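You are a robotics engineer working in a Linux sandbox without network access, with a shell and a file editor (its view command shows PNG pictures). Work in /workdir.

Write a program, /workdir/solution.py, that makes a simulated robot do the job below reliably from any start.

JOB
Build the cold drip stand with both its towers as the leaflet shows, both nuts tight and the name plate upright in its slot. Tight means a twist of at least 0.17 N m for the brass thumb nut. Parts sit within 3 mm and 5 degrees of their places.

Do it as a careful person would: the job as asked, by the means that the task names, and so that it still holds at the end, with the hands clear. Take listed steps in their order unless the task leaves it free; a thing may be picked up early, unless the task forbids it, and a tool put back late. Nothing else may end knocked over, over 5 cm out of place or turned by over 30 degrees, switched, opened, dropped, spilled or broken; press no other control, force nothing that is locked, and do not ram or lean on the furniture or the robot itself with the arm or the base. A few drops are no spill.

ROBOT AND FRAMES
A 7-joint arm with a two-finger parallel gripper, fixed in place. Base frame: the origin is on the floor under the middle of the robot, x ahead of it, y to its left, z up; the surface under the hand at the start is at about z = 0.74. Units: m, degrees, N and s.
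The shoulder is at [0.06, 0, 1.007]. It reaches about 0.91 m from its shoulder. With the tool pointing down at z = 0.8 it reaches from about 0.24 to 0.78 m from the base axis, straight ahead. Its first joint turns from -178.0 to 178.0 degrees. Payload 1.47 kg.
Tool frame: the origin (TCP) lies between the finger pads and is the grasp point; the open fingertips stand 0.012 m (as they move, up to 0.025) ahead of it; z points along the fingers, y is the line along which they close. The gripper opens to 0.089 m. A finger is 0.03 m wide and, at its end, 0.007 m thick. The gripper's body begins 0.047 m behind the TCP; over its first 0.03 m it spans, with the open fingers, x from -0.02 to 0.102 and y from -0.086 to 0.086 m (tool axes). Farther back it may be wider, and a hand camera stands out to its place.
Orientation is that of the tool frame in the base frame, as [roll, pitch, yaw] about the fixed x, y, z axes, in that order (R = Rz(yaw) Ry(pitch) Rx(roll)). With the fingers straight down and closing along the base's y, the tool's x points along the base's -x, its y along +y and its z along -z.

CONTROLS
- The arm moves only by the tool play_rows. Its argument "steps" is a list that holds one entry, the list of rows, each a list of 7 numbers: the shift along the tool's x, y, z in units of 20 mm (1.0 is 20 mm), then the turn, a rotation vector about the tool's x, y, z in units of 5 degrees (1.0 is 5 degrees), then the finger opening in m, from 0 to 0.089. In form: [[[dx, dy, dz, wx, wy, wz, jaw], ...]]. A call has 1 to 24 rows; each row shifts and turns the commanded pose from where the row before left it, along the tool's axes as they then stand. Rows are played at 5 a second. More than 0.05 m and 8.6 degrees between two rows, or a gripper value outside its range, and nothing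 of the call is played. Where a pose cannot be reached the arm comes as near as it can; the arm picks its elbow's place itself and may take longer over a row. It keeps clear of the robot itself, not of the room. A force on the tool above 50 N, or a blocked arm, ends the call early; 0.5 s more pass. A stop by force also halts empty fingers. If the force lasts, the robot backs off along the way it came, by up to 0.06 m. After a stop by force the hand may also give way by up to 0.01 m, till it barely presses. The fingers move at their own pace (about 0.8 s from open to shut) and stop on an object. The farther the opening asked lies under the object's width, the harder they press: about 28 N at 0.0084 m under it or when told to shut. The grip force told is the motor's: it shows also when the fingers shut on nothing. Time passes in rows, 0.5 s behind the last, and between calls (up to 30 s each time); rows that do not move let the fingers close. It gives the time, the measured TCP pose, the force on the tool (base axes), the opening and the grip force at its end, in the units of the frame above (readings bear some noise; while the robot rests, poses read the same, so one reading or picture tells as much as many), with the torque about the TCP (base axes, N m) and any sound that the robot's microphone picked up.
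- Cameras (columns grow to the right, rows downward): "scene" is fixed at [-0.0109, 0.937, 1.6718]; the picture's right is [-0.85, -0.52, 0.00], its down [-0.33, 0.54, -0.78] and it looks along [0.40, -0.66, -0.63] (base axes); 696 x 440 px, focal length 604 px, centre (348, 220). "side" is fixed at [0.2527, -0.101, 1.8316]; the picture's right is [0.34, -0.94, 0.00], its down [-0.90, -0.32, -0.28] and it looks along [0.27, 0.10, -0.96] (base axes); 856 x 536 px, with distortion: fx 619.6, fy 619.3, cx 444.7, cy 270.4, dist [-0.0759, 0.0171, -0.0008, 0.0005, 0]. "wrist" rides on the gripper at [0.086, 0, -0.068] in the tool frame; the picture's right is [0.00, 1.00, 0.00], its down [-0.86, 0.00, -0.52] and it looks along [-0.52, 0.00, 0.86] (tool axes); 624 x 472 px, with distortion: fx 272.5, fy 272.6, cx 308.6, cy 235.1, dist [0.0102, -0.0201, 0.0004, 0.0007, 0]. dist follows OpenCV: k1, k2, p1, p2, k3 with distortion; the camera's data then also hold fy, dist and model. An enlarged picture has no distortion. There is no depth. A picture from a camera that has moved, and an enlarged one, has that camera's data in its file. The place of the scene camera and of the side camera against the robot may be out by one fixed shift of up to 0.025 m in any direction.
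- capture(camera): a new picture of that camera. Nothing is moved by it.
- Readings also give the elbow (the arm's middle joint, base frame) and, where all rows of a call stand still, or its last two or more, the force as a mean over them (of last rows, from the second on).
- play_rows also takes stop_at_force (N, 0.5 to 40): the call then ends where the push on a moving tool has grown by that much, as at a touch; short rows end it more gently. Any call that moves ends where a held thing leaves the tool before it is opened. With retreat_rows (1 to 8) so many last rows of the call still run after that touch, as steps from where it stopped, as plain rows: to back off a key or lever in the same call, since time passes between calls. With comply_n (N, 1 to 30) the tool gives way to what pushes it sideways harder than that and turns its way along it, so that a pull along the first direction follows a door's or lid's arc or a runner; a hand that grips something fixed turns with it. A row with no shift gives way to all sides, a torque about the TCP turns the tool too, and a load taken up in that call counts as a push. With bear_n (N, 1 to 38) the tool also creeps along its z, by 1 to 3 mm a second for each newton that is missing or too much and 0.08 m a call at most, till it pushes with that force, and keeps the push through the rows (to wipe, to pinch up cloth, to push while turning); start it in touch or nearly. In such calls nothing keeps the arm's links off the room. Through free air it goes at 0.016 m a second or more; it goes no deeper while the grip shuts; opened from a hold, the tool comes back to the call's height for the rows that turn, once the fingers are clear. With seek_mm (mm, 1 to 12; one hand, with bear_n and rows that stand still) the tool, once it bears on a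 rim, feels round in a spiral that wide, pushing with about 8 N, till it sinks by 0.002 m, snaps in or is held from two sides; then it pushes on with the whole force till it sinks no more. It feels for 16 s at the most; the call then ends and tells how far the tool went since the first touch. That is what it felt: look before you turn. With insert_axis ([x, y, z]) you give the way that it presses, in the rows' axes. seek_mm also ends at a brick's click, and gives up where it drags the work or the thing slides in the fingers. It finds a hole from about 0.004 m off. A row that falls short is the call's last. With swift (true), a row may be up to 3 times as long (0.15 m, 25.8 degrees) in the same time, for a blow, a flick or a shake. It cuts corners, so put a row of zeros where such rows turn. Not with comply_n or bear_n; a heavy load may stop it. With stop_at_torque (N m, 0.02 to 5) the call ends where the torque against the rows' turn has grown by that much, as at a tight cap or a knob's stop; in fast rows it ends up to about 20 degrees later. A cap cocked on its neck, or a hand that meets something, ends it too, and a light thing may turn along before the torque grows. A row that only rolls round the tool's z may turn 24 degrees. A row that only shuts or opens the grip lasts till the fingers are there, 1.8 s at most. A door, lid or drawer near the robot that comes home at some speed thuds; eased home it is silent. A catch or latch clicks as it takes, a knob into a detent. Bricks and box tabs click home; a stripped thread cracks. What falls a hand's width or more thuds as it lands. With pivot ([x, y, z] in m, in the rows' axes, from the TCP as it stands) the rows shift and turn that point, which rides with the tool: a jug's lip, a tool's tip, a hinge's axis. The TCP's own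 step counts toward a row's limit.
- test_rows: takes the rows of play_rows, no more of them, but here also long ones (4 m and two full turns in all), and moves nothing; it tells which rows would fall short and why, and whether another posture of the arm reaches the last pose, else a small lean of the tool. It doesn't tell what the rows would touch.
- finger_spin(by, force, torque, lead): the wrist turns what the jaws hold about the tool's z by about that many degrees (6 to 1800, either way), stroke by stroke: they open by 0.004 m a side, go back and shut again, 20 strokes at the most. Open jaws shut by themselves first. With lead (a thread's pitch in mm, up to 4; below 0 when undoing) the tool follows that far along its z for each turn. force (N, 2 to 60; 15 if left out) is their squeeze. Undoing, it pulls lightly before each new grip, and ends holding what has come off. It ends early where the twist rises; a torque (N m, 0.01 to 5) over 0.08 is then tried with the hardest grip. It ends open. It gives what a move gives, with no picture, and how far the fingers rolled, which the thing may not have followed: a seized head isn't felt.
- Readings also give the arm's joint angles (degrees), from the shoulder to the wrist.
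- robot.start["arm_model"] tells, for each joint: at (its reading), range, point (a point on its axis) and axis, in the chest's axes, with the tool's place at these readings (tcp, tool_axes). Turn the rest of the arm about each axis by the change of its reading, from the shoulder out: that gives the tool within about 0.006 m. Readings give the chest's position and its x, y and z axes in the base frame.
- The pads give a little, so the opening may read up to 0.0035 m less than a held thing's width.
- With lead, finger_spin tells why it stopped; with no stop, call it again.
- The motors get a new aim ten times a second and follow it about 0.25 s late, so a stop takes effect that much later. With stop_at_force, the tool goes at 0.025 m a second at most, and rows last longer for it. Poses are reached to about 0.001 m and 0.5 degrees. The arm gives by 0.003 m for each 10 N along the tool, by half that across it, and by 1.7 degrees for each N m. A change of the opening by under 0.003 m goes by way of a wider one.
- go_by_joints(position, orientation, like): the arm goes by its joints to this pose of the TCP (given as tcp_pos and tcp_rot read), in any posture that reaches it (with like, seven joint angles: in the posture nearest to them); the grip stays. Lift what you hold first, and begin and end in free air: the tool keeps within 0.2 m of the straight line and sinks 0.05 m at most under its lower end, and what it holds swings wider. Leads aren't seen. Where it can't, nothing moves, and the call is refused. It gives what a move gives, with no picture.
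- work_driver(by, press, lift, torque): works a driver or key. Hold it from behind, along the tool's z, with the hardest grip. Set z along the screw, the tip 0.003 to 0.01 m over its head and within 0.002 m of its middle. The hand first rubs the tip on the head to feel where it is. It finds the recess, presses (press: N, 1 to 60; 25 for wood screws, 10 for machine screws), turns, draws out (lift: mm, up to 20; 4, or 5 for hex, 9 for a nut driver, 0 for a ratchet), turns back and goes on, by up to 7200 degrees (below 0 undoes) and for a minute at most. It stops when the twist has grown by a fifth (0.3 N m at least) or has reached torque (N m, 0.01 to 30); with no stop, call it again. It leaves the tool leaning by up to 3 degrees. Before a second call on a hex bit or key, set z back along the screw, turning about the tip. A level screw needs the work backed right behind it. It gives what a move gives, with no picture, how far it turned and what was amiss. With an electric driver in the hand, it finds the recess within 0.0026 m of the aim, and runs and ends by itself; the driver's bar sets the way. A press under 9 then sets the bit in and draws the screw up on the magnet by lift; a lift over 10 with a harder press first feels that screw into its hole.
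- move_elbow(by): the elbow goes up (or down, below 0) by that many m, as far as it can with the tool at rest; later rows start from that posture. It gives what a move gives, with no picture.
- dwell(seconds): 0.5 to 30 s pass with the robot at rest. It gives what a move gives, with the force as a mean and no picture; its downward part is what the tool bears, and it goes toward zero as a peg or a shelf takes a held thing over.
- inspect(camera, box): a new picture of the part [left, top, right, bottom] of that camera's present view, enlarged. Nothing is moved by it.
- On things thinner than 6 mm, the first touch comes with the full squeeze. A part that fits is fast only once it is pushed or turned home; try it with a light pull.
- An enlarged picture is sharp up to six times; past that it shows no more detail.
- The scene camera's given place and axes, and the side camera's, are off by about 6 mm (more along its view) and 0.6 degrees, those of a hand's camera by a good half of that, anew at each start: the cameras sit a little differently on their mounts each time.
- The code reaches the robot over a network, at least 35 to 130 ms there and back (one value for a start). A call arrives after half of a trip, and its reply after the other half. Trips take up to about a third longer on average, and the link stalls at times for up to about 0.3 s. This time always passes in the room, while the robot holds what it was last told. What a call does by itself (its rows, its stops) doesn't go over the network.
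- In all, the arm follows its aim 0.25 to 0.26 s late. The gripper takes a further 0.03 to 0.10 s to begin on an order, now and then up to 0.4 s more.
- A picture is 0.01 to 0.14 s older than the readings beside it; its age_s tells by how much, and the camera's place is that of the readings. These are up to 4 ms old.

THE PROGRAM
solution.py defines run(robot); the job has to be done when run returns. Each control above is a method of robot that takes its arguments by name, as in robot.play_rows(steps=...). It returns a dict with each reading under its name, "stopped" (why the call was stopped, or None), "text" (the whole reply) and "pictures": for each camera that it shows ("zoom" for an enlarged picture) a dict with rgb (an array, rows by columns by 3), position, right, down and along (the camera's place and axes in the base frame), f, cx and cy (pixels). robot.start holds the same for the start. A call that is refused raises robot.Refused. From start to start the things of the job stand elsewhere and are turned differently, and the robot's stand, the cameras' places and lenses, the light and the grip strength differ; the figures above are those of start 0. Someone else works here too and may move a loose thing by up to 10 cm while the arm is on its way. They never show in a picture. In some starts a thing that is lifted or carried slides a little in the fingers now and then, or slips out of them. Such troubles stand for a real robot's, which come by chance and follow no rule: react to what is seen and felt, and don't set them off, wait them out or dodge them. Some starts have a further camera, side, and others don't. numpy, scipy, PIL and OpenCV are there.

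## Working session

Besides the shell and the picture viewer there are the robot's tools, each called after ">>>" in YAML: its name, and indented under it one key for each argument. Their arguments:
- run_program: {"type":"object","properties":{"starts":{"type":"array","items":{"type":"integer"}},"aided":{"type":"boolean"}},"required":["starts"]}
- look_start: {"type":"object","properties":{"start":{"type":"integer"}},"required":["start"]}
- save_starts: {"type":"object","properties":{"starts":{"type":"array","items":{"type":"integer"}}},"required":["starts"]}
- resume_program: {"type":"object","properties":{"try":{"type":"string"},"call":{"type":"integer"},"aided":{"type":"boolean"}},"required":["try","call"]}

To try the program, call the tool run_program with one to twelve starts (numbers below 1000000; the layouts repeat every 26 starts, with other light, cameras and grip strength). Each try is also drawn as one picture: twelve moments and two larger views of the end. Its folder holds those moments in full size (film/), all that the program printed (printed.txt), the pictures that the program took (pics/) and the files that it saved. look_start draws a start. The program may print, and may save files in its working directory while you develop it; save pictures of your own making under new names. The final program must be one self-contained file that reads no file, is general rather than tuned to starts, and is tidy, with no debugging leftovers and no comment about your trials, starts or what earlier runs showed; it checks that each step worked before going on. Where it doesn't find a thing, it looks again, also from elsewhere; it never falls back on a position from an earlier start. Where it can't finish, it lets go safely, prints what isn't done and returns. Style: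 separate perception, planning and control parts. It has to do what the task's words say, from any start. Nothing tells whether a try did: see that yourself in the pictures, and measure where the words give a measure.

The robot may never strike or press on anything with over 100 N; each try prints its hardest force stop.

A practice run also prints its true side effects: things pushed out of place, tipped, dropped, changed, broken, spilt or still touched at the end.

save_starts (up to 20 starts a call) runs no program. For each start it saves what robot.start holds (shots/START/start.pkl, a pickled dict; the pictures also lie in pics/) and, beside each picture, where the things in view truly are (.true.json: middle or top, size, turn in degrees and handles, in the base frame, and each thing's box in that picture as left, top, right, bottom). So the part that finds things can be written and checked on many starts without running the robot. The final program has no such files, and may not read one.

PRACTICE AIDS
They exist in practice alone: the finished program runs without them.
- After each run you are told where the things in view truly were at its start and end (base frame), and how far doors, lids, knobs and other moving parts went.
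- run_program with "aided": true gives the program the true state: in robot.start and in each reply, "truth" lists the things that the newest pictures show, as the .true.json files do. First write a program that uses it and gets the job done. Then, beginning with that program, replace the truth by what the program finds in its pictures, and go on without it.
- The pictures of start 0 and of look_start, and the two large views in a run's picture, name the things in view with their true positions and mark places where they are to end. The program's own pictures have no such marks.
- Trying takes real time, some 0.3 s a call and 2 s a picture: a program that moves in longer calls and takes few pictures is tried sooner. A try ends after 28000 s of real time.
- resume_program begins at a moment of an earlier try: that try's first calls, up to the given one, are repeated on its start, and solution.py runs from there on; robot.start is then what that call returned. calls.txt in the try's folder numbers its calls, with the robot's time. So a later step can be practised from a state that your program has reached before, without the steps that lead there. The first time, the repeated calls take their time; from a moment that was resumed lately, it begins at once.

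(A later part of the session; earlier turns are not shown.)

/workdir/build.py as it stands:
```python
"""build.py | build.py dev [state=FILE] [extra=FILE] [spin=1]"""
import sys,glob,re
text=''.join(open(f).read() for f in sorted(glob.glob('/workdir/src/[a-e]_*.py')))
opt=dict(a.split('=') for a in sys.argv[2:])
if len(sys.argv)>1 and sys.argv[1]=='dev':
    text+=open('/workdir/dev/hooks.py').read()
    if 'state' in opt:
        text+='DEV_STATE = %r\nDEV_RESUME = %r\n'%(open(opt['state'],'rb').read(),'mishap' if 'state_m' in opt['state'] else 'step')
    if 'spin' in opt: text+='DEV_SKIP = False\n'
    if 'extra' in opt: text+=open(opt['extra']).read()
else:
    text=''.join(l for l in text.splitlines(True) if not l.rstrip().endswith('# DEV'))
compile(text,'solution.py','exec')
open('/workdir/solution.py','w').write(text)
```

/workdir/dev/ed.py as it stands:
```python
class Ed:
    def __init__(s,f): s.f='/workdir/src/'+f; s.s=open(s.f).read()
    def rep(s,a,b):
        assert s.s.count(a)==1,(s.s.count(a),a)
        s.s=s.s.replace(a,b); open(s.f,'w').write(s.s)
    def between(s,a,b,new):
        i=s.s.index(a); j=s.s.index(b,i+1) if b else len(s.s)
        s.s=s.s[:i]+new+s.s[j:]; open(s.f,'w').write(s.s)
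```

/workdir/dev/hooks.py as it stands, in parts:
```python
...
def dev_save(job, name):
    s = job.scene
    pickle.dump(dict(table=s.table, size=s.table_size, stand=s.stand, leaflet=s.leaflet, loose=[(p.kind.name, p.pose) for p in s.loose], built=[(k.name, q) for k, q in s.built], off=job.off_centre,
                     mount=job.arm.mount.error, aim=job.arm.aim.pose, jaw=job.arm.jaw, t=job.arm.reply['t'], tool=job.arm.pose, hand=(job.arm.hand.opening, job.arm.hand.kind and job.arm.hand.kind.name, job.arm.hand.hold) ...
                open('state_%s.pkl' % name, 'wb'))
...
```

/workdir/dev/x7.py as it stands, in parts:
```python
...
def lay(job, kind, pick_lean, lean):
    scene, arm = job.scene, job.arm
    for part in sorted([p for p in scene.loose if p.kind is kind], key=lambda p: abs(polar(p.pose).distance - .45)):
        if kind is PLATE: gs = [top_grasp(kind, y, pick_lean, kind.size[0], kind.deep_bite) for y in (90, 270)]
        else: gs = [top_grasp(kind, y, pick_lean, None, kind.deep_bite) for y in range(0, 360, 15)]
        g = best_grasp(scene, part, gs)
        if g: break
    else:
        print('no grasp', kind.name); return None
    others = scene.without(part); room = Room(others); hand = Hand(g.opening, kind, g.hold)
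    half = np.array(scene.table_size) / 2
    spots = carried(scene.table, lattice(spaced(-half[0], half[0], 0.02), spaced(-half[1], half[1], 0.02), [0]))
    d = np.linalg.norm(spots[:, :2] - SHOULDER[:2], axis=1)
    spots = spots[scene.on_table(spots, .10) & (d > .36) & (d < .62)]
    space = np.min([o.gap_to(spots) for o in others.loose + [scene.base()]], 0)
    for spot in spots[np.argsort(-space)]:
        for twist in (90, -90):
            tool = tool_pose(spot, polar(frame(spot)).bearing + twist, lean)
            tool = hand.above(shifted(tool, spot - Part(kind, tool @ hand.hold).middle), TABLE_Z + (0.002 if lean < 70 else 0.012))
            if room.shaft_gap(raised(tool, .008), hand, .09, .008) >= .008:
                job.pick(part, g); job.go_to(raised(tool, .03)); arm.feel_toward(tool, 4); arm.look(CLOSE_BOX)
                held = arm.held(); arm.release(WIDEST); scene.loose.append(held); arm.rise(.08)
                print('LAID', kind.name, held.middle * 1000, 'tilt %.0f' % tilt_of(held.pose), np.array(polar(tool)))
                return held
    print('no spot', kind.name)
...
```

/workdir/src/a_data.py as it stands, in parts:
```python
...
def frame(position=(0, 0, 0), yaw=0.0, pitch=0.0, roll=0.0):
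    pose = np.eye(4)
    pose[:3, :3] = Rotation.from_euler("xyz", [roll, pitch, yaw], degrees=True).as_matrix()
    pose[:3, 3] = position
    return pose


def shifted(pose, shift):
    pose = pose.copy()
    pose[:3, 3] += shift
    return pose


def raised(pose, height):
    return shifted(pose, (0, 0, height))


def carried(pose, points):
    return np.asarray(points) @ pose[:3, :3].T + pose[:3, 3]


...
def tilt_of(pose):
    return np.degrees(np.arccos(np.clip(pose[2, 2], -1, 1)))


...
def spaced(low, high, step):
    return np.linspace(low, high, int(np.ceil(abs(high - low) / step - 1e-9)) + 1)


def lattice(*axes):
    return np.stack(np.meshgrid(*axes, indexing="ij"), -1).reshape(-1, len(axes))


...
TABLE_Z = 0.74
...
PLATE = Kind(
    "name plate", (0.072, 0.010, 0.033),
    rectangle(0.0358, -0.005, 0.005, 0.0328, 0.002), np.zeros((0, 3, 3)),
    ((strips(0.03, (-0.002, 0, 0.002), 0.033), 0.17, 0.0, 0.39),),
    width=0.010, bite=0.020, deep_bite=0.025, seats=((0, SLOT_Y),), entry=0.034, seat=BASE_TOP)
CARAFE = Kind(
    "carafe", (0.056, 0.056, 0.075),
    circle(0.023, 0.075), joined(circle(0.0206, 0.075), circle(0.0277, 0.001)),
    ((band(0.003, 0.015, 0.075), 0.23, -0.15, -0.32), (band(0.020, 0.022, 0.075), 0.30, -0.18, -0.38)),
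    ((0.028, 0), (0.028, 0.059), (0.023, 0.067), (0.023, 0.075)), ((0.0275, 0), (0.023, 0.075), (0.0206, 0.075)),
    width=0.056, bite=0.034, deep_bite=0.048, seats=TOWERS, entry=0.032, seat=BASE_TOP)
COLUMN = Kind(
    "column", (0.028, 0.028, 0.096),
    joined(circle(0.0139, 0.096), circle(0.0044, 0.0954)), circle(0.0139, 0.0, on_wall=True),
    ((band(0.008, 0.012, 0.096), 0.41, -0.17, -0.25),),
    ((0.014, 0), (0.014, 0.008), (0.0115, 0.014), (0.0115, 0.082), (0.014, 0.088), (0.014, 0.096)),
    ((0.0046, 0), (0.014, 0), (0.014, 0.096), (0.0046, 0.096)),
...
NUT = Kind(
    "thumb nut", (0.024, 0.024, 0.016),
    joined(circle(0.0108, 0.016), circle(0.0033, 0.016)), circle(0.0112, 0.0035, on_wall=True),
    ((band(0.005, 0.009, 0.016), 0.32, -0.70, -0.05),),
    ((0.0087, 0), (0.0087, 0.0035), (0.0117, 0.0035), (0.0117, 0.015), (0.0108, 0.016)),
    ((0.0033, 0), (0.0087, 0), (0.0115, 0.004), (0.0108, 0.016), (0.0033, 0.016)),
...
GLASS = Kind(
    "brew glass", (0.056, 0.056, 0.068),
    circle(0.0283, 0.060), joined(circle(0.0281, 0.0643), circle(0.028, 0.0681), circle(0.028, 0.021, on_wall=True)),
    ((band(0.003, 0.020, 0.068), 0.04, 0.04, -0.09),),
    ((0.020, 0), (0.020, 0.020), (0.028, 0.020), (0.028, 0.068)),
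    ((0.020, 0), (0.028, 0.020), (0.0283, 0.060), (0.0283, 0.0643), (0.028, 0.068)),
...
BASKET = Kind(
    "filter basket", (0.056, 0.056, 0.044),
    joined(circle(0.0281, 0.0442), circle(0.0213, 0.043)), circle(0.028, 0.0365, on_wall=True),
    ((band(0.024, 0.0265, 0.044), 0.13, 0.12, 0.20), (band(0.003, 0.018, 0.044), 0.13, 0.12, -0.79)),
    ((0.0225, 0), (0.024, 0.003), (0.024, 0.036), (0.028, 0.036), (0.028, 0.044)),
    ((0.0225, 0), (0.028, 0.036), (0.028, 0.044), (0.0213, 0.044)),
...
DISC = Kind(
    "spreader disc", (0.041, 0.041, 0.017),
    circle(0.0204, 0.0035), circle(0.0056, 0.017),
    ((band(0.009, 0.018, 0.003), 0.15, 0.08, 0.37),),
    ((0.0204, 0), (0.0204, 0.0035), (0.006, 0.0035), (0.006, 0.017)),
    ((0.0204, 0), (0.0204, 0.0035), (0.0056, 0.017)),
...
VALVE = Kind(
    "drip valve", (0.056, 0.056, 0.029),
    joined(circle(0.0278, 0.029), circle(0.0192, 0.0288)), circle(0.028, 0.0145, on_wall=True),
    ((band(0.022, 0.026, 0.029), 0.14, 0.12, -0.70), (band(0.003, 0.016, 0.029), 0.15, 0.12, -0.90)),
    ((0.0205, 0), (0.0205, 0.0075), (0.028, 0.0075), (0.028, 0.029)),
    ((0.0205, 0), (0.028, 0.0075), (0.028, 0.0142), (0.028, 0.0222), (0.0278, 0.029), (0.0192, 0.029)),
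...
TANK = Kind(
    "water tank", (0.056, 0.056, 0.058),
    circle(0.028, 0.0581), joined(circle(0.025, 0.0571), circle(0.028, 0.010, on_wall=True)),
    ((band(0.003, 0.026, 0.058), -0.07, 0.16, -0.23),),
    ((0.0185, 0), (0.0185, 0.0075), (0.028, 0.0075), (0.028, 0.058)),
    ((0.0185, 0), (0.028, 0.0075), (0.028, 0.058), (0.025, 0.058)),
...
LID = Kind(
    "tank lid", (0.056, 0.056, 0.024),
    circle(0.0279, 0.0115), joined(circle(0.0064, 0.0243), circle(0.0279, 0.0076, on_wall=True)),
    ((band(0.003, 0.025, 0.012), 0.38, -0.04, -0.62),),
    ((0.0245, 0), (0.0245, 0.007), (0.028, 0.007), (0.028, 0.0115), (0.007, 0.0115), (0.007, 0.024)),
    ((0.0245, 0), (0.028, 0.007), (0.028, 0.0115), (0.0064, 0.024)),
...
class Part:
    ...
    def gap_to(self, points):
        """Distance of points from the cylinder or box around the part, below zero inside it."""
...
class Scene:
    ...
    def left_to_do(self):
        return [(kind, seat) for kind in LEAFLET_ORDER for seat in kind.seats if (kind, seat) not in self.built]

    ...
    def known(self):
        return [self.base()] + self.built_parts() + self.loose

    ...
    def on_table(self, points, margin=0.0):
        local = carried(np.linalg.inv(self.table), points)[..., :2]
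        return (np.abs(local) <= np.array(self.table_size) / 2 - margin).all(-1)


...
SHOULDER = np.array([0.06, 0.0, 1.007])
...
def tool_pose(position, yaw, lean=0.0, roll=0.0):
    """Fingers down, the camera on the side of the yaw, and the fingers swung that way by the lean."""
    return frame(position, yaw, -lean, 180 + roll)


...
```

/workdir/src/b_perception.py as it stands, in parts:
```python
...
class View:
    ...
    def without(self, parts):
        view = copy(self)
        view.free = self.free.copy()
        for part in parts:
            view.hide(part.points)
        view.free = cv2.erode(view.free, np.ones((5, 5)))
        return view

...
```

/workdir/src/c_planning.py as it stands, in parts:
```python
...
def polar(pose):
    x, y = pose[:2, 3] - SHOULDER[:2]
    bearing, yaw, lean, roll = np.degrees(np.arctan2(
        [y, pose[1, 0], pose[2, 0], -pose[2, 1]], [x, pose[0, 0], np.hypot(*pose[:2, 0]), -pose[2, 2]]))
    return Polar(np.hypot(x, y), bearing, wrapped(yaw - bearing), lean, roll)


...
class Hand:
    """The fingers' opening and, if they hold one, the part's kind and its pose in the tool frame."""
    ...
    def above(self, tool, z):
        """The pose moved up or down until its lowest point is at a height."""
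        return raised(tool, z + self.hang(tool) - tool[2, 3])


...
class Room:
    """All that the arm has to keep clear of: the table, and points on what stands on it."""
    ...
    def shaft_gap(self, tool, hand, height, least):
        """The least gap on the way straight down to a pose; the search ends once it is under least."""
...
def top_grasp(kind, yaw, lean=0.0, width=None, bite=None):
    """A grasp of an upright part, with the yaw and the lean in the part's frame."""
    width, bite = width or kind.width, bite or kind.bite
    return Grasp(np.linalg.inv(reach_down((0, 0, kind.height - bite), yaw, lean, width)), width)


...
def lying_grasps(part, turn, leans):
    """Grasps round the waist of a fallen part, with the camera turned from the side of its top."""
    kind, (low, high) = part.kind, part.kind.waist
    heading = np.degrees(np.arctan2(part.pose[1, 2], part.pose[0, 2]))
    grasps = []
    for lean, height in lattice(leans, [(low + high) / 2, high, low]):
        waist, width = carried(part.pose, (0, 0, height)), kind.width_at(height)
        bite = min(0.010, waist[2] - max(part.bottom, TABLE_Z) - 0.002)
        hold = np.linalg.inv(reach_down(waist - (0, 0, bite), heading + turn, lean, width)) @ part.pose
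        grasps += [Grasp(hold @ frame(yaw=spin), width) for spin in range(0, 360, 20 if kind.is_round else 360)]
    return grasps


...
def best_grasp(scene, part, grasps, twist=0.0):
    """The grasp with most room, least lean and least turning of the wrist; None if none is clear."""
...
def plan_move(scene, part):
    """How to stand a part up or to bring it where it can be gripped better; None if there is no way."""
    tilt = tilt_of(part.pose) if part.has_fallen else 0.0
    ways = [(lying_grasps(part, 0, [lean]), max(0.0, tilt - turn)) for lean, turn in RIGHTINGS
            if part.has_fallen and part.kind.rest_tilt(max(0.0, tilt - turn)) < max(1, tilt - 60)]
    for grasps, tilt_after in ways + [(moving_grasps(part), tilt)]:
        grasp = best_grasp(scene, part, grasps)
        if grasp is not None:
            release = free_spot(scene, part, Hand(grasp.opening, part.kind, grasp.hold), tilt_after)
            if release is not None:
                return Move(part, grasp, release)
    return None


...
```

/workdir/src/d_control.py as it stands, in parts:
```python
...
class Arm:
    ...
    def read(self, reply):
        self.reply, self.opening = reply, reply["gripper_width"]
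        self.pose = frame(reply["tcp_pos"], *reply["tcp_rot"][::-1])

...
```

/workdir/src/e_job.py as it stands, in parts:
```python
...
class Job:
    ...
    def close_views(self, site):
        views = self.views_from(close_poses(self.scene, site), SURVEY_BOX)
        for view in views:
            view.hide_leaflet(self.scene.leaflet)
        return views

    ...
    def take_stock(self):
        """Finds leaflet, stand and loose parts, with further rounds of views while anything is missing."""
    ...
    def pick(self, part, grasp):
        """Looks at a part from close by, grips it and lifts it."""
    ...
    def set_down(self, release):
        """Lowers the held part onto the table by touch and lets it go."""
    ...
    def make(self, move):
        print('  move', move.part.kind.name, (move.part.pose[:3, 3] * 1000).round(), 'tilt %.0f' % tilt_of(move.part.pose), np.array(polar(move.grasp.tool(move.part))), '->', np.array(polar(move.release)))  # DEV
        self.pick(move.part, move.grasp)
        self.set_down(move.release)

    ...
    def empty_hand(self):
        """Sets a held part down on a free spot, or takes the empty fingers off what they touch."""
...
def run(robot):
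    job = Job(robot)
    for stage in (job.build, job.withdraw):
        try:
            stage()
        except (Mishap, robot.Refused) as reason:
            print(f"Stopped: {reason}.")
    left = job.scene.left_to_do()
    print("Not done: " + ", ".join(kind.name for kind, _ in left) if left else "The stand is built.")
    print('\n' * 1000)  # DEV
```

```bash
cd /workdir && cat > /tmp/e6.py <<'EOF'
exec(open('/workdir/dev/ed.py').read())
e=Ed('c_planning.py')
e.rep("lattice(leans, [(low + high) / 2, high, low])","lattice(leans, [(low + high) / 2, high if tilt_of(part.pose) < 135 else low])")
e.rep("< max(1, tilt - 60)]","< max(1, tilt - 30)]")
EOF
python3 /tmp/e6.py && sed -i 's/^for k,tilt in \[.*\]:/for k,tilt in [(CARAFE,90),(COLUMN,90),(COLUMN,90),(COLUMN,90),(PLATE,90),(NUT,90),(GLASS,90),(DISC,180),(TANK,90),(CARAFE,180)]:/' dev/p20.py && timeout 570 python3 dev/p20.py 0
```

```text
carafe          90 | r0.42 (-28>62 t0 d0) ok 1s | r0.51 (-15>65 t10 d0) ok 0s | r0.44 (-28>62 t0 d0) ok 1s
column          90 | r0.50 (15>15 t90 d-0) (-28>62 t0 d0) ok 0s | r0.43 (-28>62 t0 d0) ok 1s | r0.71 (0>0 t90 d0) (-28>62 t0 d0) ok 1s
column          90 | r0.40 (-28>62 t0 d0) ok 0s | r0.52 (-28>62 t0 d0) ok 0s | r0.55 (0>0 t90 d0) (-28>62 t0 d0) ok 0s
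column          90 | r0.47 (-0>0 t90 d0) (-28>62 t0 d0) ok 0s | r0.66 (0>0 t90 d-0) (-28>62 t0 d-0) ok 1s | r0.66 (15>15 t90 d0) (-28>62 t0 d0) ok 1s
name plate      90 | r0.56 (0>0 t90 d0) (-28>62 t0 d0) ok 1s | r0.69 (0>0 t90 d0) (-28>62 t0 d0) ok 0s | r0.37 (-15>65 t10 d0) ok 0s
thumb nut       90 | r0.52 (0>0 t90 d0) (-15>65 t10 d8) ok 2s | r0.74 (30>30 t90 d0) (-15>65 t10 d8) ok 1s | r0.56 (-15>65 t10 d8) ok 1s
brew glass      90 | r0.65 (-28>62 t0 d0) ok 0s | r0.71 (30>30 t90 d-0) (-28>62 t0 d0) ok 1s | r0.67 (-26>62 t0 d-0) ok 1s
spreader disc  180 | r0.57 (-28>52 t100 d-0) (-28>52 t58 d0) ok 1s | r0.50 (-28>52 t100 d0) (-28>52 t58 d0) ok 1s | r0.63 (-28>52 t100 d-0) (-28>52 t58 d-0) ok 1s
water tank      90 | r0.60 (-28>62 t0 d-0) ok 0s | r0.71 (15>15 t90 d0) (-28>62 t0 d0) ok 1s | r0.58 (-28>62 t0 d0) ok 1s
carafe         180 | r0.57 (-28>67 t85 d0) (-26>62 t0 d0) ok 1s | r0.53 (-28>67 t85 d-0) (-28>62 t0 d0) ok 1s | r0.64 (-28>67 t85 d0) (-28>62 t0 d0) ok 1s
```

```bash
cd /workdir && cat > dev/x8.py <<'EOF'

SETS = [[(CARAFE, 1), (COLUMN, 1), (NUT, 1), (VALVE, 2)], [(PLATE, 1), (GLASS, 1), (LID, 3), (BASKET, 2)],
        [(TANK, 1), (DISC, 3), (BASKET, 1), (COLUMN, 1)], [(GLASS, 2), (VALVE, 1), (NUT, 2), (PLATE, 1)]]
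def put(job, part, gs, lean):
    scene, arm, kind = job.scene, job.arm, part.kind
    g = best_grasp(scene, part, gs)
    if not g: return None
    others = scene.without(part); room = Room(others); hand = Hand(g.opening, kind, g.hold)
    half = np.array(scene.table_size) / 2
    spots = carried(scene.table, lattice(spaced(-half[0], half[0], 0.02), spaced(-half[1], half[1], 0.02), [0]))
    d = np.linalg.norm(spots[:, :2] - SHOULDER[:2], axis=1)
    spots = spots[scene.on_table(spots, .10) & (d > .36) & (d < .62)]
    space = np.min([o.gap_to(spots) for o in others.known()], 0)
    spots = spots[space > .055]
    for spot in spots[np.argsort(np.linalg.norm(spots - part.middle, axis=1))]:
        for twist in (70, -110, 110, -70):
            tool = tool_pose(spot, polar(frame(spot)).bearing + twist, lean)
            tool = hand.above(shifted(tool, spot - Part(kind, tool @ hand.hold).middle), TABLE_Z + 0.001)
            if room.shaft_gap(raised(tool, .008), hand, .09, .008) >= .008:
                job.pick(part, g); job.set_down(tool)
                print('LAID', kind.name, scene.loose[-1].middle * 1000, 'tilt %.0f' % tilt_of(scene.loose[-1].pose))
                return scene.loose[-1]
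def lay(job, kind, how):
    for part in sorted([p for p in job.scene.loose if p.kind is kind], key=lambda p: abs(polar(p.pose).distance - .45)):
        if kind is PLATE: r = put(job, part, [top_grasp(kind, y, 0, kind.size[0], kind.deep_bite) for y in (90, 270)], 55)
        elif how == 3: r = put(job, part, [top_grasp(kind, y, -28, kind.size[0], kind.height - .0015) for y in range(0, 360, 15)], 74)
        elif kind is NUT: r = put(job, part, [top_grasp(kind, y, -28, None, kind.deep_bite) for y in range(0, 360, 15)], 48 if how == 1 else 62)
        else: r = put(job, part, [top_grasp(kind, y, -28, None, kind.deep_bite) for y in range(0, 360, 15)], 62)
        if r:
            if how == 2 and kind is not NUT: put(job, r, lying_grasps(r, 180, [-28]), 62)
            return
    print('no grasp', kind.name)
_inst = Job.install
def _inst2(job, kind, seat):
    _inst(job, kind, seat)
    if job.key < 2:
        print('SEATVIEWS', len(job.scene.built)); job.close_views(job.scene.stand[:3, 3])
Job.install = _inst2
_run = run
def run(robot):
    job = Job(robot); job.take_stock(); dev_save(job, 'up')
    job.key = DEV_KEYS[min(DEV_KEYS, key=lambda k: np.hypot(*(job.scene.stand[:2, 3] - k)))]
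    print('set', job.key)
    for item in SETS[job.key % 4]:
        try: lay(job, *item)
        except Mishap as m: print('MISHAP', m); job.empty_hand()
    dev_save(job, 'mlaid'); print('RECOVER')
    job.scene.loose = [p for p in job.scene.loose if not p.has_fallen]
    for stage in (job.build, job.withdraw):
        try: stage()
        except (Mishap, robot.Refused) as reason: print(f"Stopped: {reason}.")
    print('left', [k.name for k, _ in job.scene.left_to_do()]); print('\n' * 1000)
DEV_KEYS = {(.49, -.32): 0, (.52, .07): 1, (.42, .38): 2, (.53, .34): 3, (.47, .12): 4, (.35, .45): 5, (.49, .31): 6}
EOF
python3 build.py dev extra=dev/x8.py
```

```text
(no output)
```

>>> run_program:
  starts: [9,11,8,5,10,15]
  aided: true

```text
start 9: the program ran to its end; ended at 1478 s after 636 calls; force stops 0; side effects: none; picture: runs/021_start9/film.png
truly, at the start (base frame, m): amber carafe middle [0.726, -0.13, 0.777], turned 49.0 degrees; wooden column middle [0.762, -0.26, 0.788], turned 33.0 degrees; clear brew glass middle [0.574, 0.08, 0.774], turned 65.0 degrees; steel filter basket middle [0.66, 0.123, 0.762], turned 151.0 degrees; white spreader disc middle [0.581, -0.386, 0.748], turned -115.0 degrees; black drip valve middle [0.855, 0.024, 0.754], turned 165.0 degrees; blue water tank middle [0.868, -0.244, 0.769], turned -162.0 degrees; wooden tank lid middle [0.629, -0.154, 0.752], turned 49.0 degrees; amber carafe middle [0.291, -0.687, 0.777], turned 137.0 degrees; wooden column middle [0.285, -0.329, 0.788], turned -35.0 degrees; clear brew glass middle [0.217, -0.477, 0.774], turned 169.0 degrees; steel filter basket middle [0.644, -0.315, 0.762], turned -59.0 degrees; white spreader disc middle [0.39, -0.575, 0.748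], turned 110.0 degrees; black drip valve middle [0.164, -0.362, 0.754], turned 0.0 degrees; blue water tank middle [0.342, -0.487, 0.769], turned 144.0 degrees; wooden tank lid middle [0.487, -0.456, 0.752], turned 37.0 degrees
truly, at the end (base frame, m): amber carafe middle [0.516, -0.286, 0.801], turned 15.0 degrees; wooden column middle [0.562, -0.24, 0.812], turned 112.0 degrees; clear brew glass middle [0.574, 0.08, 0.774], turned 65.0 degrees; steel filter basket middle [0.66, 0.123, 0.762], turned 151.0 degrees; white spreader disc middle [0.581, -0.386, 0.748], turned -115.0 degrees; black drip valve middle [0.855, 0.024, 0.754], turned 165.0 degrees; blue water tank middle [0.868, -0.244, 0.769], turned -162.0 degrees; wooden tank lid middle [0.629, -0.154, 0.752], turned 49.0 degrees; amber carafe middle [0.455, -0.346, 0.801], turned -102.0 degrees; wooden column middle [0.409, -0.392, 0.812], turned -112.0 degrees; clear brew glass middle [0.217, -0.477, 0.774], turned 169.0 degrees; steel filter basket middle [0.644, -0.315, 0.762], turned -59.0 degrees; white spreader disc middle [0.39, -0.575, 0.748], turned 110.0 degrees; black drip valve middle [0.172, -0.381, 0.754], turned 16.0 degrees; blue water tank middle [0.342, -0.487, 0.769], turned 144.0 degrees; wooden tank lid middle [0.465, -0.504, 0.752], turned 33.0 degrees
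mb nut t 1441.4 cpu 425
  move thumb nut [ 356. -249.  746.] tilt 46 [  0.39 -40.57 150.54   0.    -0.  ] -> [  0.37 -40.7   90.14   0.    -0.  ]
   travel      t1461 n12 [ 356.6 -256.5  807.5] err [-1.7 -1.1 -1. ] F [-0.4, -0.5, 0.6] w 39.5/0 J3 -31 J7 -153  
   shot 162
    locate thumb nut [ 354.2 -249.6] shift 1.9 score 0.42 colour 0.0
   pick        t1462 n2 [ 355.8 -256.4  793.5] err [-0.7 -0.6 -1. ] F [-0.7, 0.1, 0.6] w 39.5/0 J3 -30 J7 -155  
   feel_toward t1463 n5 [ 356.6 -255.9  767. ] err [ 0.1 -0.1 -0.1] F [-0.1, 0.1, -0.4] w 39.5/0 J3 -28 J7 -159  
   set_jaw     t1465 n1 [ 356.4 -256.   767. ] err [-0.2 -0.2 -0. ] F [0.6, -0.1, 0.2] w 15.5/14 J3 -28 J7 -158  
Stopped: the fingers didn't get hold of the thumb nut.
   set_jaw     t1466 n1 [ 356.4 -256.1  767. ] err [-0.1 -0.2 -0. ] F [-0.2, 0.2, 0.4] w 27.6/0 J3 -28 J7 -158  
   rise        t1469 n12 [ 356.8 -255.8  817.2] err [0.3 0.2 0.2] F [0.2, -0.2, 0.3] w 27.6/0 J3 -30 J7 -151  
   travel      t1472 n12 [ 362.6 -262.1 1140.9] err [-0.4 -1.   0.9] F [0.1, 0.9, 0.1] w 27.6/0 J3 -26 J7 -145  
    straighten [-9.2, -15.3, -26.0, 102.3, -6.9, 91.4, -144.8] [-39.2, -13.5, -1.3, 102.5, -0.5, 90.9, -150.7] 1473.2
   travel      t1478 n21 [ 321.9 -200.5 1122.8] err [-0.4 -0.2  2.8] F [-0.1, 0.2, 0.1] w 27.6/0 J3 16 J7 -9  
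left ['thumb nut', 'brew glass', 'brew glass', 'filter basket', 'filter basket', 'spreader disc', 'spreader disc', 'drip valve', 'drip valve', 'water tank', 'water tank', 'tank lid', 'tank lid']

start 11: the program ran to its end; ended at 1201 s after 649 calls; force stops 0; side effects: none; picture: runs/021_start11/film.png
truly, at the start (base frame, m): amber carafe middle [0.641, 0.384, 0.777], turned 10.0 degrees; wooden column middle [0.368, 0.205, 0.788], turned -32.0 degrees; clear brew glass middle [0.608, 0.549, 0.774], turned 12.0 degrees; steel filter basket middle [0.411, 0.394, 0.762], turned 6.0 degrees; white spreader disc middle [0.423, 0.292, 0.748], turned 6.0 degrees; black drip valve middle [0.304, 0.545, 0.754], turned -152.0 degrees; blue water tank middle [0.611, 0.256, 0.769], turned -159.0 degrees; wooden tank lid middle [0.466, 0.501, 0.752], turned -70.0 degrees; amber carafe middle [0.649, -0.351, 0.777], turned 145.0 degrees; wooden column middle [0.652, 0.089, 0.788], turned -164.0 degrees; clear brew glass middle [0.782, -0.217, 0.774], turned -66.0 degrees; steel filter basket middle [0.551, -0.138, 0.762], turned -133.0 degrees; white spreader disc middle [0.262, -0.096, 0.748], turned 54.0 degrees; black drip valve middle [0.393, -0.104, 0.754], turned 120.0 degrees; blue water tank middle [0.464, -0.251, 0.769], turned 79.0 degrees; wooden tank lid middle [0.329, -0.261, 0.752], turned -41.0 degrees
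truly, at the end (base frame, m): amber carafe middle [0.518, 0.113, 0.801], turned 161.0 degrees; wooden column middle [0.516, 0.178, 0.812], turned -68.0 degrees; clear brew glass middle [0.518, 0.028, 0.886], turned 53.0 degrees; steel filter basket middle [0.518, 0.114, 0.906], turned -44.0 degrees; white spreader disc middle [0.518, 0.115, 0.916], turned -34.0 degrees; black drip valve middle [0.518, 0.028, 0.935], turned 138.0 degrees; blue water tank middle [0.518, 0.114, 0.971], turned -148.0 degrees; wooden tank lid middle [0.518, 0.114, 1.005], turned -120.0 degrees; amber carafe middle [0.517, 0.028, 0.801], turned 176.0 degrees; wooden column middle [0.517, -0.038, 0.812], turned -173.0 degrees; clear brew glass middle [0.517, 0.114, 0.886], turned 35.0 degrees; steel filter basket middle [0.518, 0.028, 0.906], turned -32.0 degrees; white spreader disc middle [0.518, 0.028, 0.916], turned 169.0 degrees; black drip valve middle [0.518, 0.114, 0.935], turned 140.0 degrees; blue water tank middle [0.518, 0.027, 0.971], turned 110.0 degrees; wooden tank lid middle [0.519, 0.027, 1.005], turned -31.0 degrees
.6] F [-0.1, -0.1, 0.0] w 16.0/22 J3 7 J7 -87  
   feel_toward t1176 n1 [ 518.1   28.9 1042.2] err [ 0.1  0.1 -0.9] F [-0.5, 0.1, -0.2] w 16.0/23 J3 7 J7 -86  
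   feel_toward t1177 n3 [ 518.9   28.9 1032.1] err [0.8 0.  7. ] F [-0.4, -0.4, 1.2] w 16.0/23 J3 7 J7 -86 stopped in row 3: the force on the tool changed by as much as was aske 
    short 2.0 [ 0.9 -0.1]
   set_jaw     t1178 n1 [ 518.9   28.9 1032.1] err [0. 0. 0.] F [-0.2, 0.8, 0.5] w 27.6/0 J3 7 J7 -86  
   rise        t1179 n3 [ 518.2   29.  1061.7] err [-0.7  0.1 -0.2] F [-0.6, 0.4, 0.0] w 27.6/0 J3 7 J7 -86  
   shot 155
    seat tank lid [0.6 1.4] free [0.5 1.4 0. ] tilt 0.3 scores 0.92 0.92
SEATVIEWS 20
   set_jaw     t1181 n1 [ 518.3   29.  1061.5] err [-0.3  0.1 -0.3] F [-0.9, -0.5, 0.9] w 88.8/0 J3 7 J7 -86  
   travel      t1187 n24 [ 516.5   70.4 1039.7] err [-0.4  0.1 -0.3] F [-0.1, 0.1, 0.3] w 88.8/0 J3 13 J7 89  
   shot 156
   travel      t1190 n13 [ 516.8   70.4 1059.9] err [-0.1  0.1 -0.1] F [0.0, -1.1, 0.8] w 88.8/0 J3 10 J7 -1  
   shot 157
   travel      t1194 n13 [ 516.4   70.8 1040.3] err [-0.5  0.5  0.3] F [0.4, 0.6, -0.7] w 88.8/0 J3 8 J7 -90  
   shot 158
   set_jaw     t1195 n1 [ 516.5   70.9 1040.4] err [-0.3  0.5  0.3] F [-0.1, 0.3, -0.4] w 88.8/0 J3 8 J7 -90  
   rise        t1198 n12 [ 517.1   70.1 1089.4] err [ 0.4 -0.4 -0.7] F [-0.8, 0.3, -0.4] w 88.8/0 J3 8 J7 -90  
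   travel      t1201 n13 [ 387.1   39.9 1120.2] err [-0.4 -0.9  0.2] F [-0.1, 0.1, 0.3] w 88.8/0 J3 14 J7 -7  
left []

start 8: the program ran to its end; ended at 2067 s after 897 calls; force stops 0; side effects: none; picture: runs/021_start8/film.png
truly, at the start (base frame, m): amber carafe middle [0.12, 0.386, 0.777], turned -95.0 degrees; wooden column middle [0.155, 0.471, 0.788], turned -27.0 degrees; clear brew glass middle [0.121, 0.708, 0.774], turned 31.0 degrees; steel filter basket middle [0.371, 0.568, 0.762], turned -59.0 degrees; white spreader disc middle [0.242, 0.579, 0.748], turned -150.0 degrees; black drip valve middle [0.121, 0.539, 0.754], turned 71.0 degrees; blue water tank middle [0.322, 0.664, 0.769], turned -101.0 degrees; wooden tank lid middle [0.338, 0.783, 0.752], turned 11.0 degrees; amber carafe middle [0.569, 0.405, 0.777], turned 47.0 degrees; wooden column middle [0.751, 0.362, 0.788], turned -164.0 degrees; clear brew glass middle [0.684, 0.193, 0.774], turned -77.0 degrees; steel filter basket middle [0.489, 0.478, 0.762], turned -111.0 degrees; white spreader disc middle [0.746, 0.275, 0.748], turned 80.0 degrees; black drip valve middle [0.539, 0.059, 0.754], turned -25.0 degrees; blue water tank middle [0.62, 0.273, 0.769], turned 53.0 degrees; wooden tank lid middle [0.468, 0.147, 0.752], turned -174.0 degrees
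truly, at the end (base frame, m): amber carafe middle [0.452, 0.349, 0.801], turned 56.0 degrees; wooden column middle [0.346, 0.456, 0.812], turned -113.0 degrees; clear brew glass middle [0.121, 0.708, 0.774], turned 31.0 degrees; steel filter basket middle [0.371, 0.568, 0.762], turned -59.0 degrees; white spreader disc middle [0.246, 0.583, 0.748], turned -152.0 degrees; black drip valve middle [0.121, 0.539, 0.754], turned 71.0 degrees; blue water tank middle [0.322, 0.664, 0.769], turned -101.0 degrees; wooden tank lid middle [0.338, 0.783, 0.752], turned 11.0 degrees; amber carafe middle [0.392, 0.409, 0.801], turned -124.0 degrees; wooden column middle [0.498, 0.303, 0.812], turned -68.0 degrees; clear brew glass middle [0.482, 0.516, 0.774], turned -104.0 degrees; steel filter basket middle [0.234, 0.488, 0.762], turned 155.0 degrees; white spreader disc middle [0.746, 0.275, 0.748], turned 80.0 degrees; black drip valve middle [0.539, 0.059, 0.754], turned -25.0 degrees; blue water tank middle [0.557, 0.195, 0.769], turned 168.0 degrees; wooden tank lid middle [0.468, 0.147, 0.752], turned -174.0 degrees
, -0.6, -0.9] w 54.8/23 J3 7 J7 -83  
   travel      t2047 n2 [389.9 408.1 951.9] err [-0.2 -0.2 -0.2] F [-0.3, -0.8, 0.4] w 54.8/23 J3 7 J7 -83  
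   shot 226
    hold 0.69 [0. 0. 0.] pitch 0.0
   line_up     t2049 n2 [390.  407.5 940.7] err [-0.1 -0.8 -1.2] F [0.1, 1.5, -0.5] w 54.8/23 J3 7 J7 -83  
   feel_toward t2049 n1 [389.8 408.3 941.1] err [-0.3 -0.   0.7] F [-0.3, -0.4, -0.2] w 54.8/23 J3 7 J7 -83  
   feel_toward t2051 n7 [390.  408.3 904.1] err [ 0.2  0.  -0.8] F [-0.6, -0.2, -0.7] w 54.8/23 J3 7 J7 -83  
    short -5.8 [0.  0.1]
   rise        t2055 n17 [389.6 408.2 952. ] err [-0.3 -0.1 -0.2] F [0.1, -0.1, -0.8] w 54.8/23 J3 8 J7 -83  
Stopped: the brew glass doesn't go into its place.
   travel      t2059 n10 [481.2 516.2 823.7] err [-0.9  1.1  0.8] F [-0.2, 0.4, -0.5] w 54.8/23 J3 8 J7 -81  
   feel_toward t2061 n5 [482.4 515.8 797.9] err [0.3 0.7 4. ] F [-1.0, -0.4, 0.4] w 54.8/22 J3 8 J7 -81 stopped in row 5: the force on the tool changed by as much as was aske 
   set_jaw     t2062 n1 [482.4 515.8 797.8] err [ 0.   0.  -0.1] F [0.6, -0.7, 0.2] w 71.8/0 J3 8 J7 -81  
   rise        t2063 n5 [482.1 515.9 845.5] err [-0.3  0.1 -0.5] F [0.0, 0.3, 0.9] w 71.8/0 J3 8 J7 -81  
   travel      t2067 n17 [ 285.5  240.8 1116.8] err [-1.5  1.2 -3.2] F [-0.6, 0.2, 0.5] w 71.8/0 J3 4 J7 -2  
left ['brew glass', 'brew glass', 'filter basket', 'filter basket', 'spreader disc', 'spreader disc', 'drip valve', 'drip valve', 'water tank', 'water tank', 'tank lid', 'tank lid']

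start 5: the program ran to its end; ended at 3703 s after 1470 calls; force stops 0; side effects: none; picture: runs/021_start5/film.png
truly, at the start (base frame, m): amber carafe middle [0.348, 0.423, 0.777], turned -127.0 degrees; wooden column middle [0.212, 0.595, 0.788], turned -125.0 degrees; clear brew glass middle [0.179, 0.503, 0.774], turned -174.0 degrees; steel filter basket middle [0.303, 0.553, 0.762], turned -86.0 degrees; white spreader disc middle [0.273, 0.39, 0.748], turned -153.0 degrees; black drip valve middle [0.338, 0.678, 0.754], turned -116.0 degrees; blue water tank middle [0.515, 0.553, 0.769], turned -32.0 degrees; wooden tank lid middle [0.403, 0.521, 0.752], turned 140.0 degrees; amber carafe middle [0.765, 0.312, 0.777], turned 101.0 degrees; wooden column middle [0.473, 0.215, 0.788], turned -66.0 degrees; clear brew glass middle [0.797, 0.079, 0.774], turned 137.0 degrees; steel filter basket middle [0.389, 0.274, 0.762], turned -83.0 degrees; white spreader disc middle [0.575, 0.12, 0.748], turned -78.0 degrees; black drip valve middle [0.471, 0.1, 0.754], turned 107.0 degrees; blue water tank middle [0.674, 0.191, 0.769], turned -150.0 degrees; wooden tank lid middle [0.781, -0.033, 0.752], turned -41.0 degrees
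truly, at the end (base frame, m): amber carafe middle [0.498, 0.375, 0.801], turned 33.0 degrees; wooden column middle [0.604, 0.268, 0.812], turned -157.0 degrees; clear brew glass middle [0.188, 0.499, 0.774], turned 136.0 degrees; steel filter basket middle [0.443, 0.191, 0.762], turned -63.0 degrees; white spreader disc middle [0.273, 0.39, 0.748], turned -153.0 degrees; black drip valve middle [0.338, 0.678, 0.754], turned -116.0 degrees; blue water tank middle [0.37, 0.595, 0.769], turned -16.0 degrees; wooden tank lid middle [0.403, 0.521, 0.752], turned 140.0 degrees; amber carafe middle [0.558, 0.314, 0.801], turned -149.0 degrees; wooden column middle [0.452, 0.421, 0.812], turned -66.0 degrees; clear brew glass middle [0.497, 0.375, 0.886], turned 170.0 degrees; steel filter basket middle [0.497, 0.375, 0.906], turned -73.0 degrees; white spreader disc middle [0.575, 0.12, 0.748], turned -78.0 degrees; black drip valve middle [0.599, 0.034, 0.768], turned 163.0 degrees; blue water tank middle [0.674, 0.191, 0.769], turned -150.0 degrees; wooden tank lid middle [0.781, -0.033, 0.752], turned -41.0 degrees
01.9] err [-0.1 -0.7  0.7] F [0.0, -0.8, -1.7] w 55.7/22 J3 27 J7 -96  
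   shot 424
    hold 0.88 [ 0.  0. -0.] pitch 0.0
   line_up     t3682 n2 [558.2 314.5 990.1] err [ 0.1  0.7 -0.4] F [-0.2, 0.4, -1.9] w 55.7/22 J3 27 J7 -96  
   feel_toward t3683 n1 [558.5 313.4 989.7] err [ 0.4 -0.4  0.7] F [0.5, -0.4, -1.3] w 55.7/22 J3 27 J7 -96  
   feel_toward t3684 n1 [557.8 313.8 987.3] err [-0.3  0.  -0.2] F [0.5, 0.5, -1.3] w 55.7/22 J3 27 J7 -96  
   feel_toward t3686 n9 [557.3 313.5 937.3] err [-0.5 -0.3 -0.2] F [-0.4, 0.5, 0.5] w 55.7/22 J3 26 J7 -95  
    short -5.2 [-0.8 -0.7]
   rise        t3692 n23 [ 557.7  313.9 1001.3] err [0.2 0.3 0.8] F [0.1, 0.9, -2.4] w 55.7/21 J3 27 J7 -96  
Stopped: the filter basket doesn't go into its place.
   travel      t3695 n11 [444.1 190.  824.5] err [0.6 0.4 1. ] F [0.2, 0.0, -1.1] w 55.4/22 J3 24 J7 -100  
   feel_toward t3697 n6 [443.7 190.6 799. ] err [0.2 1.  4.5] F [0.1, -0.3, 0.5] w 55.4/22 J3 23 J7 -98 stopped in row 6: the force on the tool changed by as much as was aske 
   set_jaw     t3698 n1 [443.8 190.6 799. ] err [0.1 0.  0. ] F [-0.8, -0.4, 0.5] w 71.5/0 J3 23 J7 -98  
   rise        t3699 n3 [443.7 190.3 822.4] err [-0.1 -0.3  0.4] F [-0.6, 0.2, -0.8] w 71.5/0 J3 24 J7 -100  
   travel      t3703 n18 [ 321.8  199.9 1119.3] err [-0.9  0.2 -0.7] F [0.2, 0.4, 0.4] w 71.5/0 J3 27 J7 -16  
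left ['filter basket', 'spreader disc', 'spreader disc', 'drip valve', 'drip valve', 'water tank', 'water tank', 'tank lid', 'tank lid']

start 10: the program ran to its end; ended at 1384 s after 564 calls; force stops 0; side effects: none; picture: runs/021_start10/film.png
truly, at the start (base frame, m): amber carafe middle [0.655, 0.367, 0.777], turned -38.0 degrees; wooden column middle [0.559, 0.215, 0.788], turned -130.0 degrees; clear brew glass middle [0.535, 0.318, 0.774], turned -83.0 degrees; steel filter basket middle [0.493, 0.436, 0.762], turned -124.0 degrees; white spreader disc middle [0.352, 0.408, 0.748], turned 15.0 degrees; black drip valve middle [0.468, 0.563, 0.754], turned -54.0 degrees; blue water tank middle [0.367, 0.5, 0.769], turned 21.0 degrees; wooden tank lid middle [0.428, 0.302, 0.752], turned 8.0 degrees; amber carafe middle [0.626, -0.345, 0.777], turned -64.0 degrees; wooden column middle [0.533, -0.068, 0.788], turned 60.0 degrees; clear brew glass middle [0.644, -0.231, 0.774], turned 90.0 degrees; steel filter basket middle [0.417, -0.14, 0.762], turned 77.0 degrees; white spreader disc middle [0.528, -0.221, 0.748], turned -117.0 degrees; black drip valve middle [0.282, -0.025, 0.754], turned -89.0 degrees; blue water tank middle [0.324, -0.2, 0.769], turned 82.0 degrees; wooden tank lid middle [0.57, 0.015, 0.752], turned 105.0 degrees
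truly, at the end (base frame, m): amber carafe middle [0.467, 0.163, 0.801], turned 132.0 degrees; wooden column middle [0.467, 0.228, 0.812], turned -140.0 degrees; clear brew glass middle [0.535, 0.318, 0.774], turned -83.0 degrees; steel filter basket middle [0.493, 0.436, 0.762], turned -124.0 degrees; white spreader disc middle [0.352, 0.408, 0.748], turned 15.0 degrees; black drip valve middle [0.468, 0.563, 0.754], turned -54.0 degrees; blue water tank middle [0.367, 0.5, 0.769], turned 21.0 degrees; wooden tank lid middle [0.431, 0.327, 0.752], turned 10.0 degrees; amber carafe middle [0.467, 0.077, 0.801], turned -34.0 degrees; wooden column middle [0.467, 0.012, 0.812], turned 158.0 degrees; clear brew glass middle [0.644, -0.231, 0.774], turned 90.0 degrees; steel filter basket middle [0.417, -0.14, 0.762], turned 77.0 degrees; white spreader disc middle [0.528, -0.221, 0.748], turned -117.0 degrees; black drip valve middle [0.354, -0.094, 0.754], turned -90.0 degrees; blue water tank middle [0.324, -0.2, 0.769], turned 82.0 degrees; wooden tank lid middle [0.586, -0.05, 0.752], turned 97.0 degrees
.4 1141.9] err [ 1.6 -1.1  1.9] F [0.8, 0.5, 0.3] w 88.7/0 J3 -37 J7 7  
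    straighten [9.6, -12.3, -37.0, 98.3, -7.4, 91.4, 6.7] [-32.2, -9.5, -1.1, 98.5, -0.1, 90.8, 0.3] 1357.3
   travel      t1361 n13 [ 409.4 -232.2  941.2] err [-0.7 -1.5  1.2] F [-0.4, 0.6, -0.6] w 88.7/0 J3 -9 J7 -89  
   shot 140
    patches thumb nut [([0.40799999237060547, -0.23100000619888306], 0.66), ([0.36000001430511475, -0.16099999845027924], 0.08)]
    lying thumb nut [ 406.8 -231.6  750.5] bottom -1.2 0.50/41 0.50/42 0.50/53 0.48/138 0.48/140 0.47/54 0.47/133 0.47/59
stock 13 missing []
== step 7 thumb nut t 1360.6 cpu 434
  move thumb nut [ 402. -229.  744.] tilt 41 [  0.42 -33.62   9.18 -28.    -0.  ] -> [  0.43 -36.65  91.28  12.82  -0.  ]
   travel      t1376 n15 [ 412.  -231.7  811.3] err [ 0.5  2.  -0.3] F [0.7, 1.0, -0.6] w 38.8/0 J3 -9 J7 -8  
   shot 141
    locate thumb nut [ 404.7 -232.3] shift 3.9 score 0.26 colour 0.0
Stopped: the thumb nut isn't where it was.
   set_jaw     t1377 n1 [ 411.9 -231.7  811.4] err [ 0.2  1.  -0.1] F [-0.4, -0.4, 0.6] w 51.3/0 J3 -9 J7 -8  
   rise        t1380 n12 [ 411.7 -232.6  862.2] err [-0.1 -0.2  0.7] F [0.1, 0.3, -0.3] w 51.3/0 J3 -9 J7 -8  
   travel      t1384 n16 [ 377.3   80.7 1118.3] err [-2.5 -0.6 -1.7] F [0.0, -0.1, 0.3] w 50.7/0 J3 12 J7 -6  
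left ['thumb nut', 'brew glass', 'brew glass', 'filter basket', 'filter basket', 'spreader disc', 'spreader disc', 'drip valve', 'drip valve', 'water tank', 'water tank', 'tank lid', 'tank lid']

start 15: the program ran to its end; ended at 1000 s after 381 calls; force stops 0; side effects: none; picture: runs/021_start15/film.png
truly, at the start (base frame, m): amber carafe middle [0.025, 0.549, 0.777], turned -56.0 degrees; wooden column middle [0.365, 0.608, 0.788], turned 51.0 degrees; clear brew glass middle [0.259, 0.446, 0.774], turned 135.0 degrees; steel filter basket middle [0.259, 0.705, 0.762], turned -146.0 degrees; white spreader disc middle [0.235, 0.234, 0.748], turned -161.0 degrees; black drip valve middle [0.121, 0.514, 0.754], turned 20.0 degrees; blue water tank middle [0.486, 0.48, 0.769], turned -149.0 degrees; wooden tank lid middle [0.152, 0.394, 0.752], turned -100.0 degrees; amber carafe middle [0.698, 0.202, 0.777], turned -147.0 degrees; wooden column middle [0.786, 0.063, 0.788], turned -173.0 degrees; clear brew glass middle [0.92, 0.045, 0.774], turned -155.0 degrees; steel filter basket middle [0.523, 0.095, 0.762], turned 49.0 degrees; white spreader disc middle [0.442, 0.038, 0.748], turned -121.0 degrees; black drip valve middle [0.574, -0.094, 0.754], turned -76.0 degrees; blue water tank middle [0.726, 0.02, 0.769], turned -23.0 degrees; wooden tank lid middle [0.632, 0.062, 0.752], turned 136.0 degrees
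truly, at the end (base frame, m): amber carafe middle [0.523, 0.279, 0.801], turned 74.0 degrees; wooden column middle [0.416, 0.385, 0.812], turned 22.0 degrees; clear brew glass middle [0.259, 0.446, 0.774], turned 135.0 degrees; steel filter basket middle [0.259, 0.705, 0.762], turned -146.0 degrees; white spreader disc middle [0.235, 0.234, 0.748], turned -161.0 degrees; black drip valve middle [0.121, 0.514, 0.754], turned 20.0 degrees; blue water tank middle [0.432, 0.547, 0.769], turned -151.0 degrees; wooden tank lid middle [0.152, 0.394, 0.752], turned -100.0 degrees; amber carafe middle [0.463, 0.339, 0.801], turned 53.0 degrees; wooden column middle [0.57, 0.233, 0.812], turned 137.0 degrees; clear brew glass middle [0.92, 0.045, 0.774], turned -155.0 degrees; steel filter basket middle [0.532, 0.082, 0.762], turned -46.0 degrees; white spreader disc middle [0.445, 0.039, 0.748], turned -121.0 degrees; black drip valve middle [0.574, -0.094, 0.754], turned -76.0 degrees; blue water tank middle [0.726, 0.02, 0.769], turned -23.0 degrees; wooden tank lid middle [0.632, 0.062, 0.752], turned 136.0 degrees

   shot 106
   travel      t972 n13 [491.7 309.1 939.4] err [-0.4  0.3 -0.6] F [0.9, -0.4, 0.0] w 88.9/0 J3 2 J7 -89  
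   shot 107
stand [492.61 309.11] -44.97844866298222 mount [ 1.12  0.18  2.67 -1.87 -3.88  1.24 -1.17]
    found spreader disc [444.  39.] 0.94 True
    found filter basket [259. 705.] 0.93 True
    found filter basket [533.  82.] 0.91 True
    found spreader disc [235. 235.] 0.90 True
    found shelf [383. 247.] 0.90 True
    found tank lid [632.  63.] 0.88 True
    found thumb nut [365. 513.] 0.88 True
    found tank lid [151. 395.] 0.88 True
    found drip valve [575. -94.] 0.86 True
    found thumb nut [799. 227.] 0.86 True
    found drip valve [122. 514.] 0.81 True
    found brew glass [921.  46.] 0.79 True
    found water tank [432. 548.] 0.76 True
    found water tank [726.  20.] 0.74 True
    found brew glass [259. 446.] 0.67 True
stock 15 missing []
== step 5 shelf t 972.0 cpu 368
Stopped: the shelf can't be reached.
   set_jaw     t994 n1 [491.7 309.  939.4] err [-0.3  0.1 -0.5] F [-0.3, 0.0, 0.5] w 88.9/0 J3 2 J7 -89  
   rise        t997 n12 [492.6 308.6 989. ] err [ 0.6 -0.3 -0.8] F [0.1, 0.2, -0.5] w 88.9/0 J3 2 J7 -89  
   travel      t1000 n13 [ 325.   195.4 1119.6] err [-0.1 -1.1 -0.4] F [-0.1, 0.5, -0.2] w 88.9/0 J3 5 J7 -3  
left ['shelf', 'thumb nut', 'thumb nut', 'brew glass', 'brew glass', 'filter basket', 'filter basket', 'spreader disc', 'spreader disc', 'drip valve', 'drip valve', 'water tank', 'water tank', 'tank lid', 'tank lid']
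```

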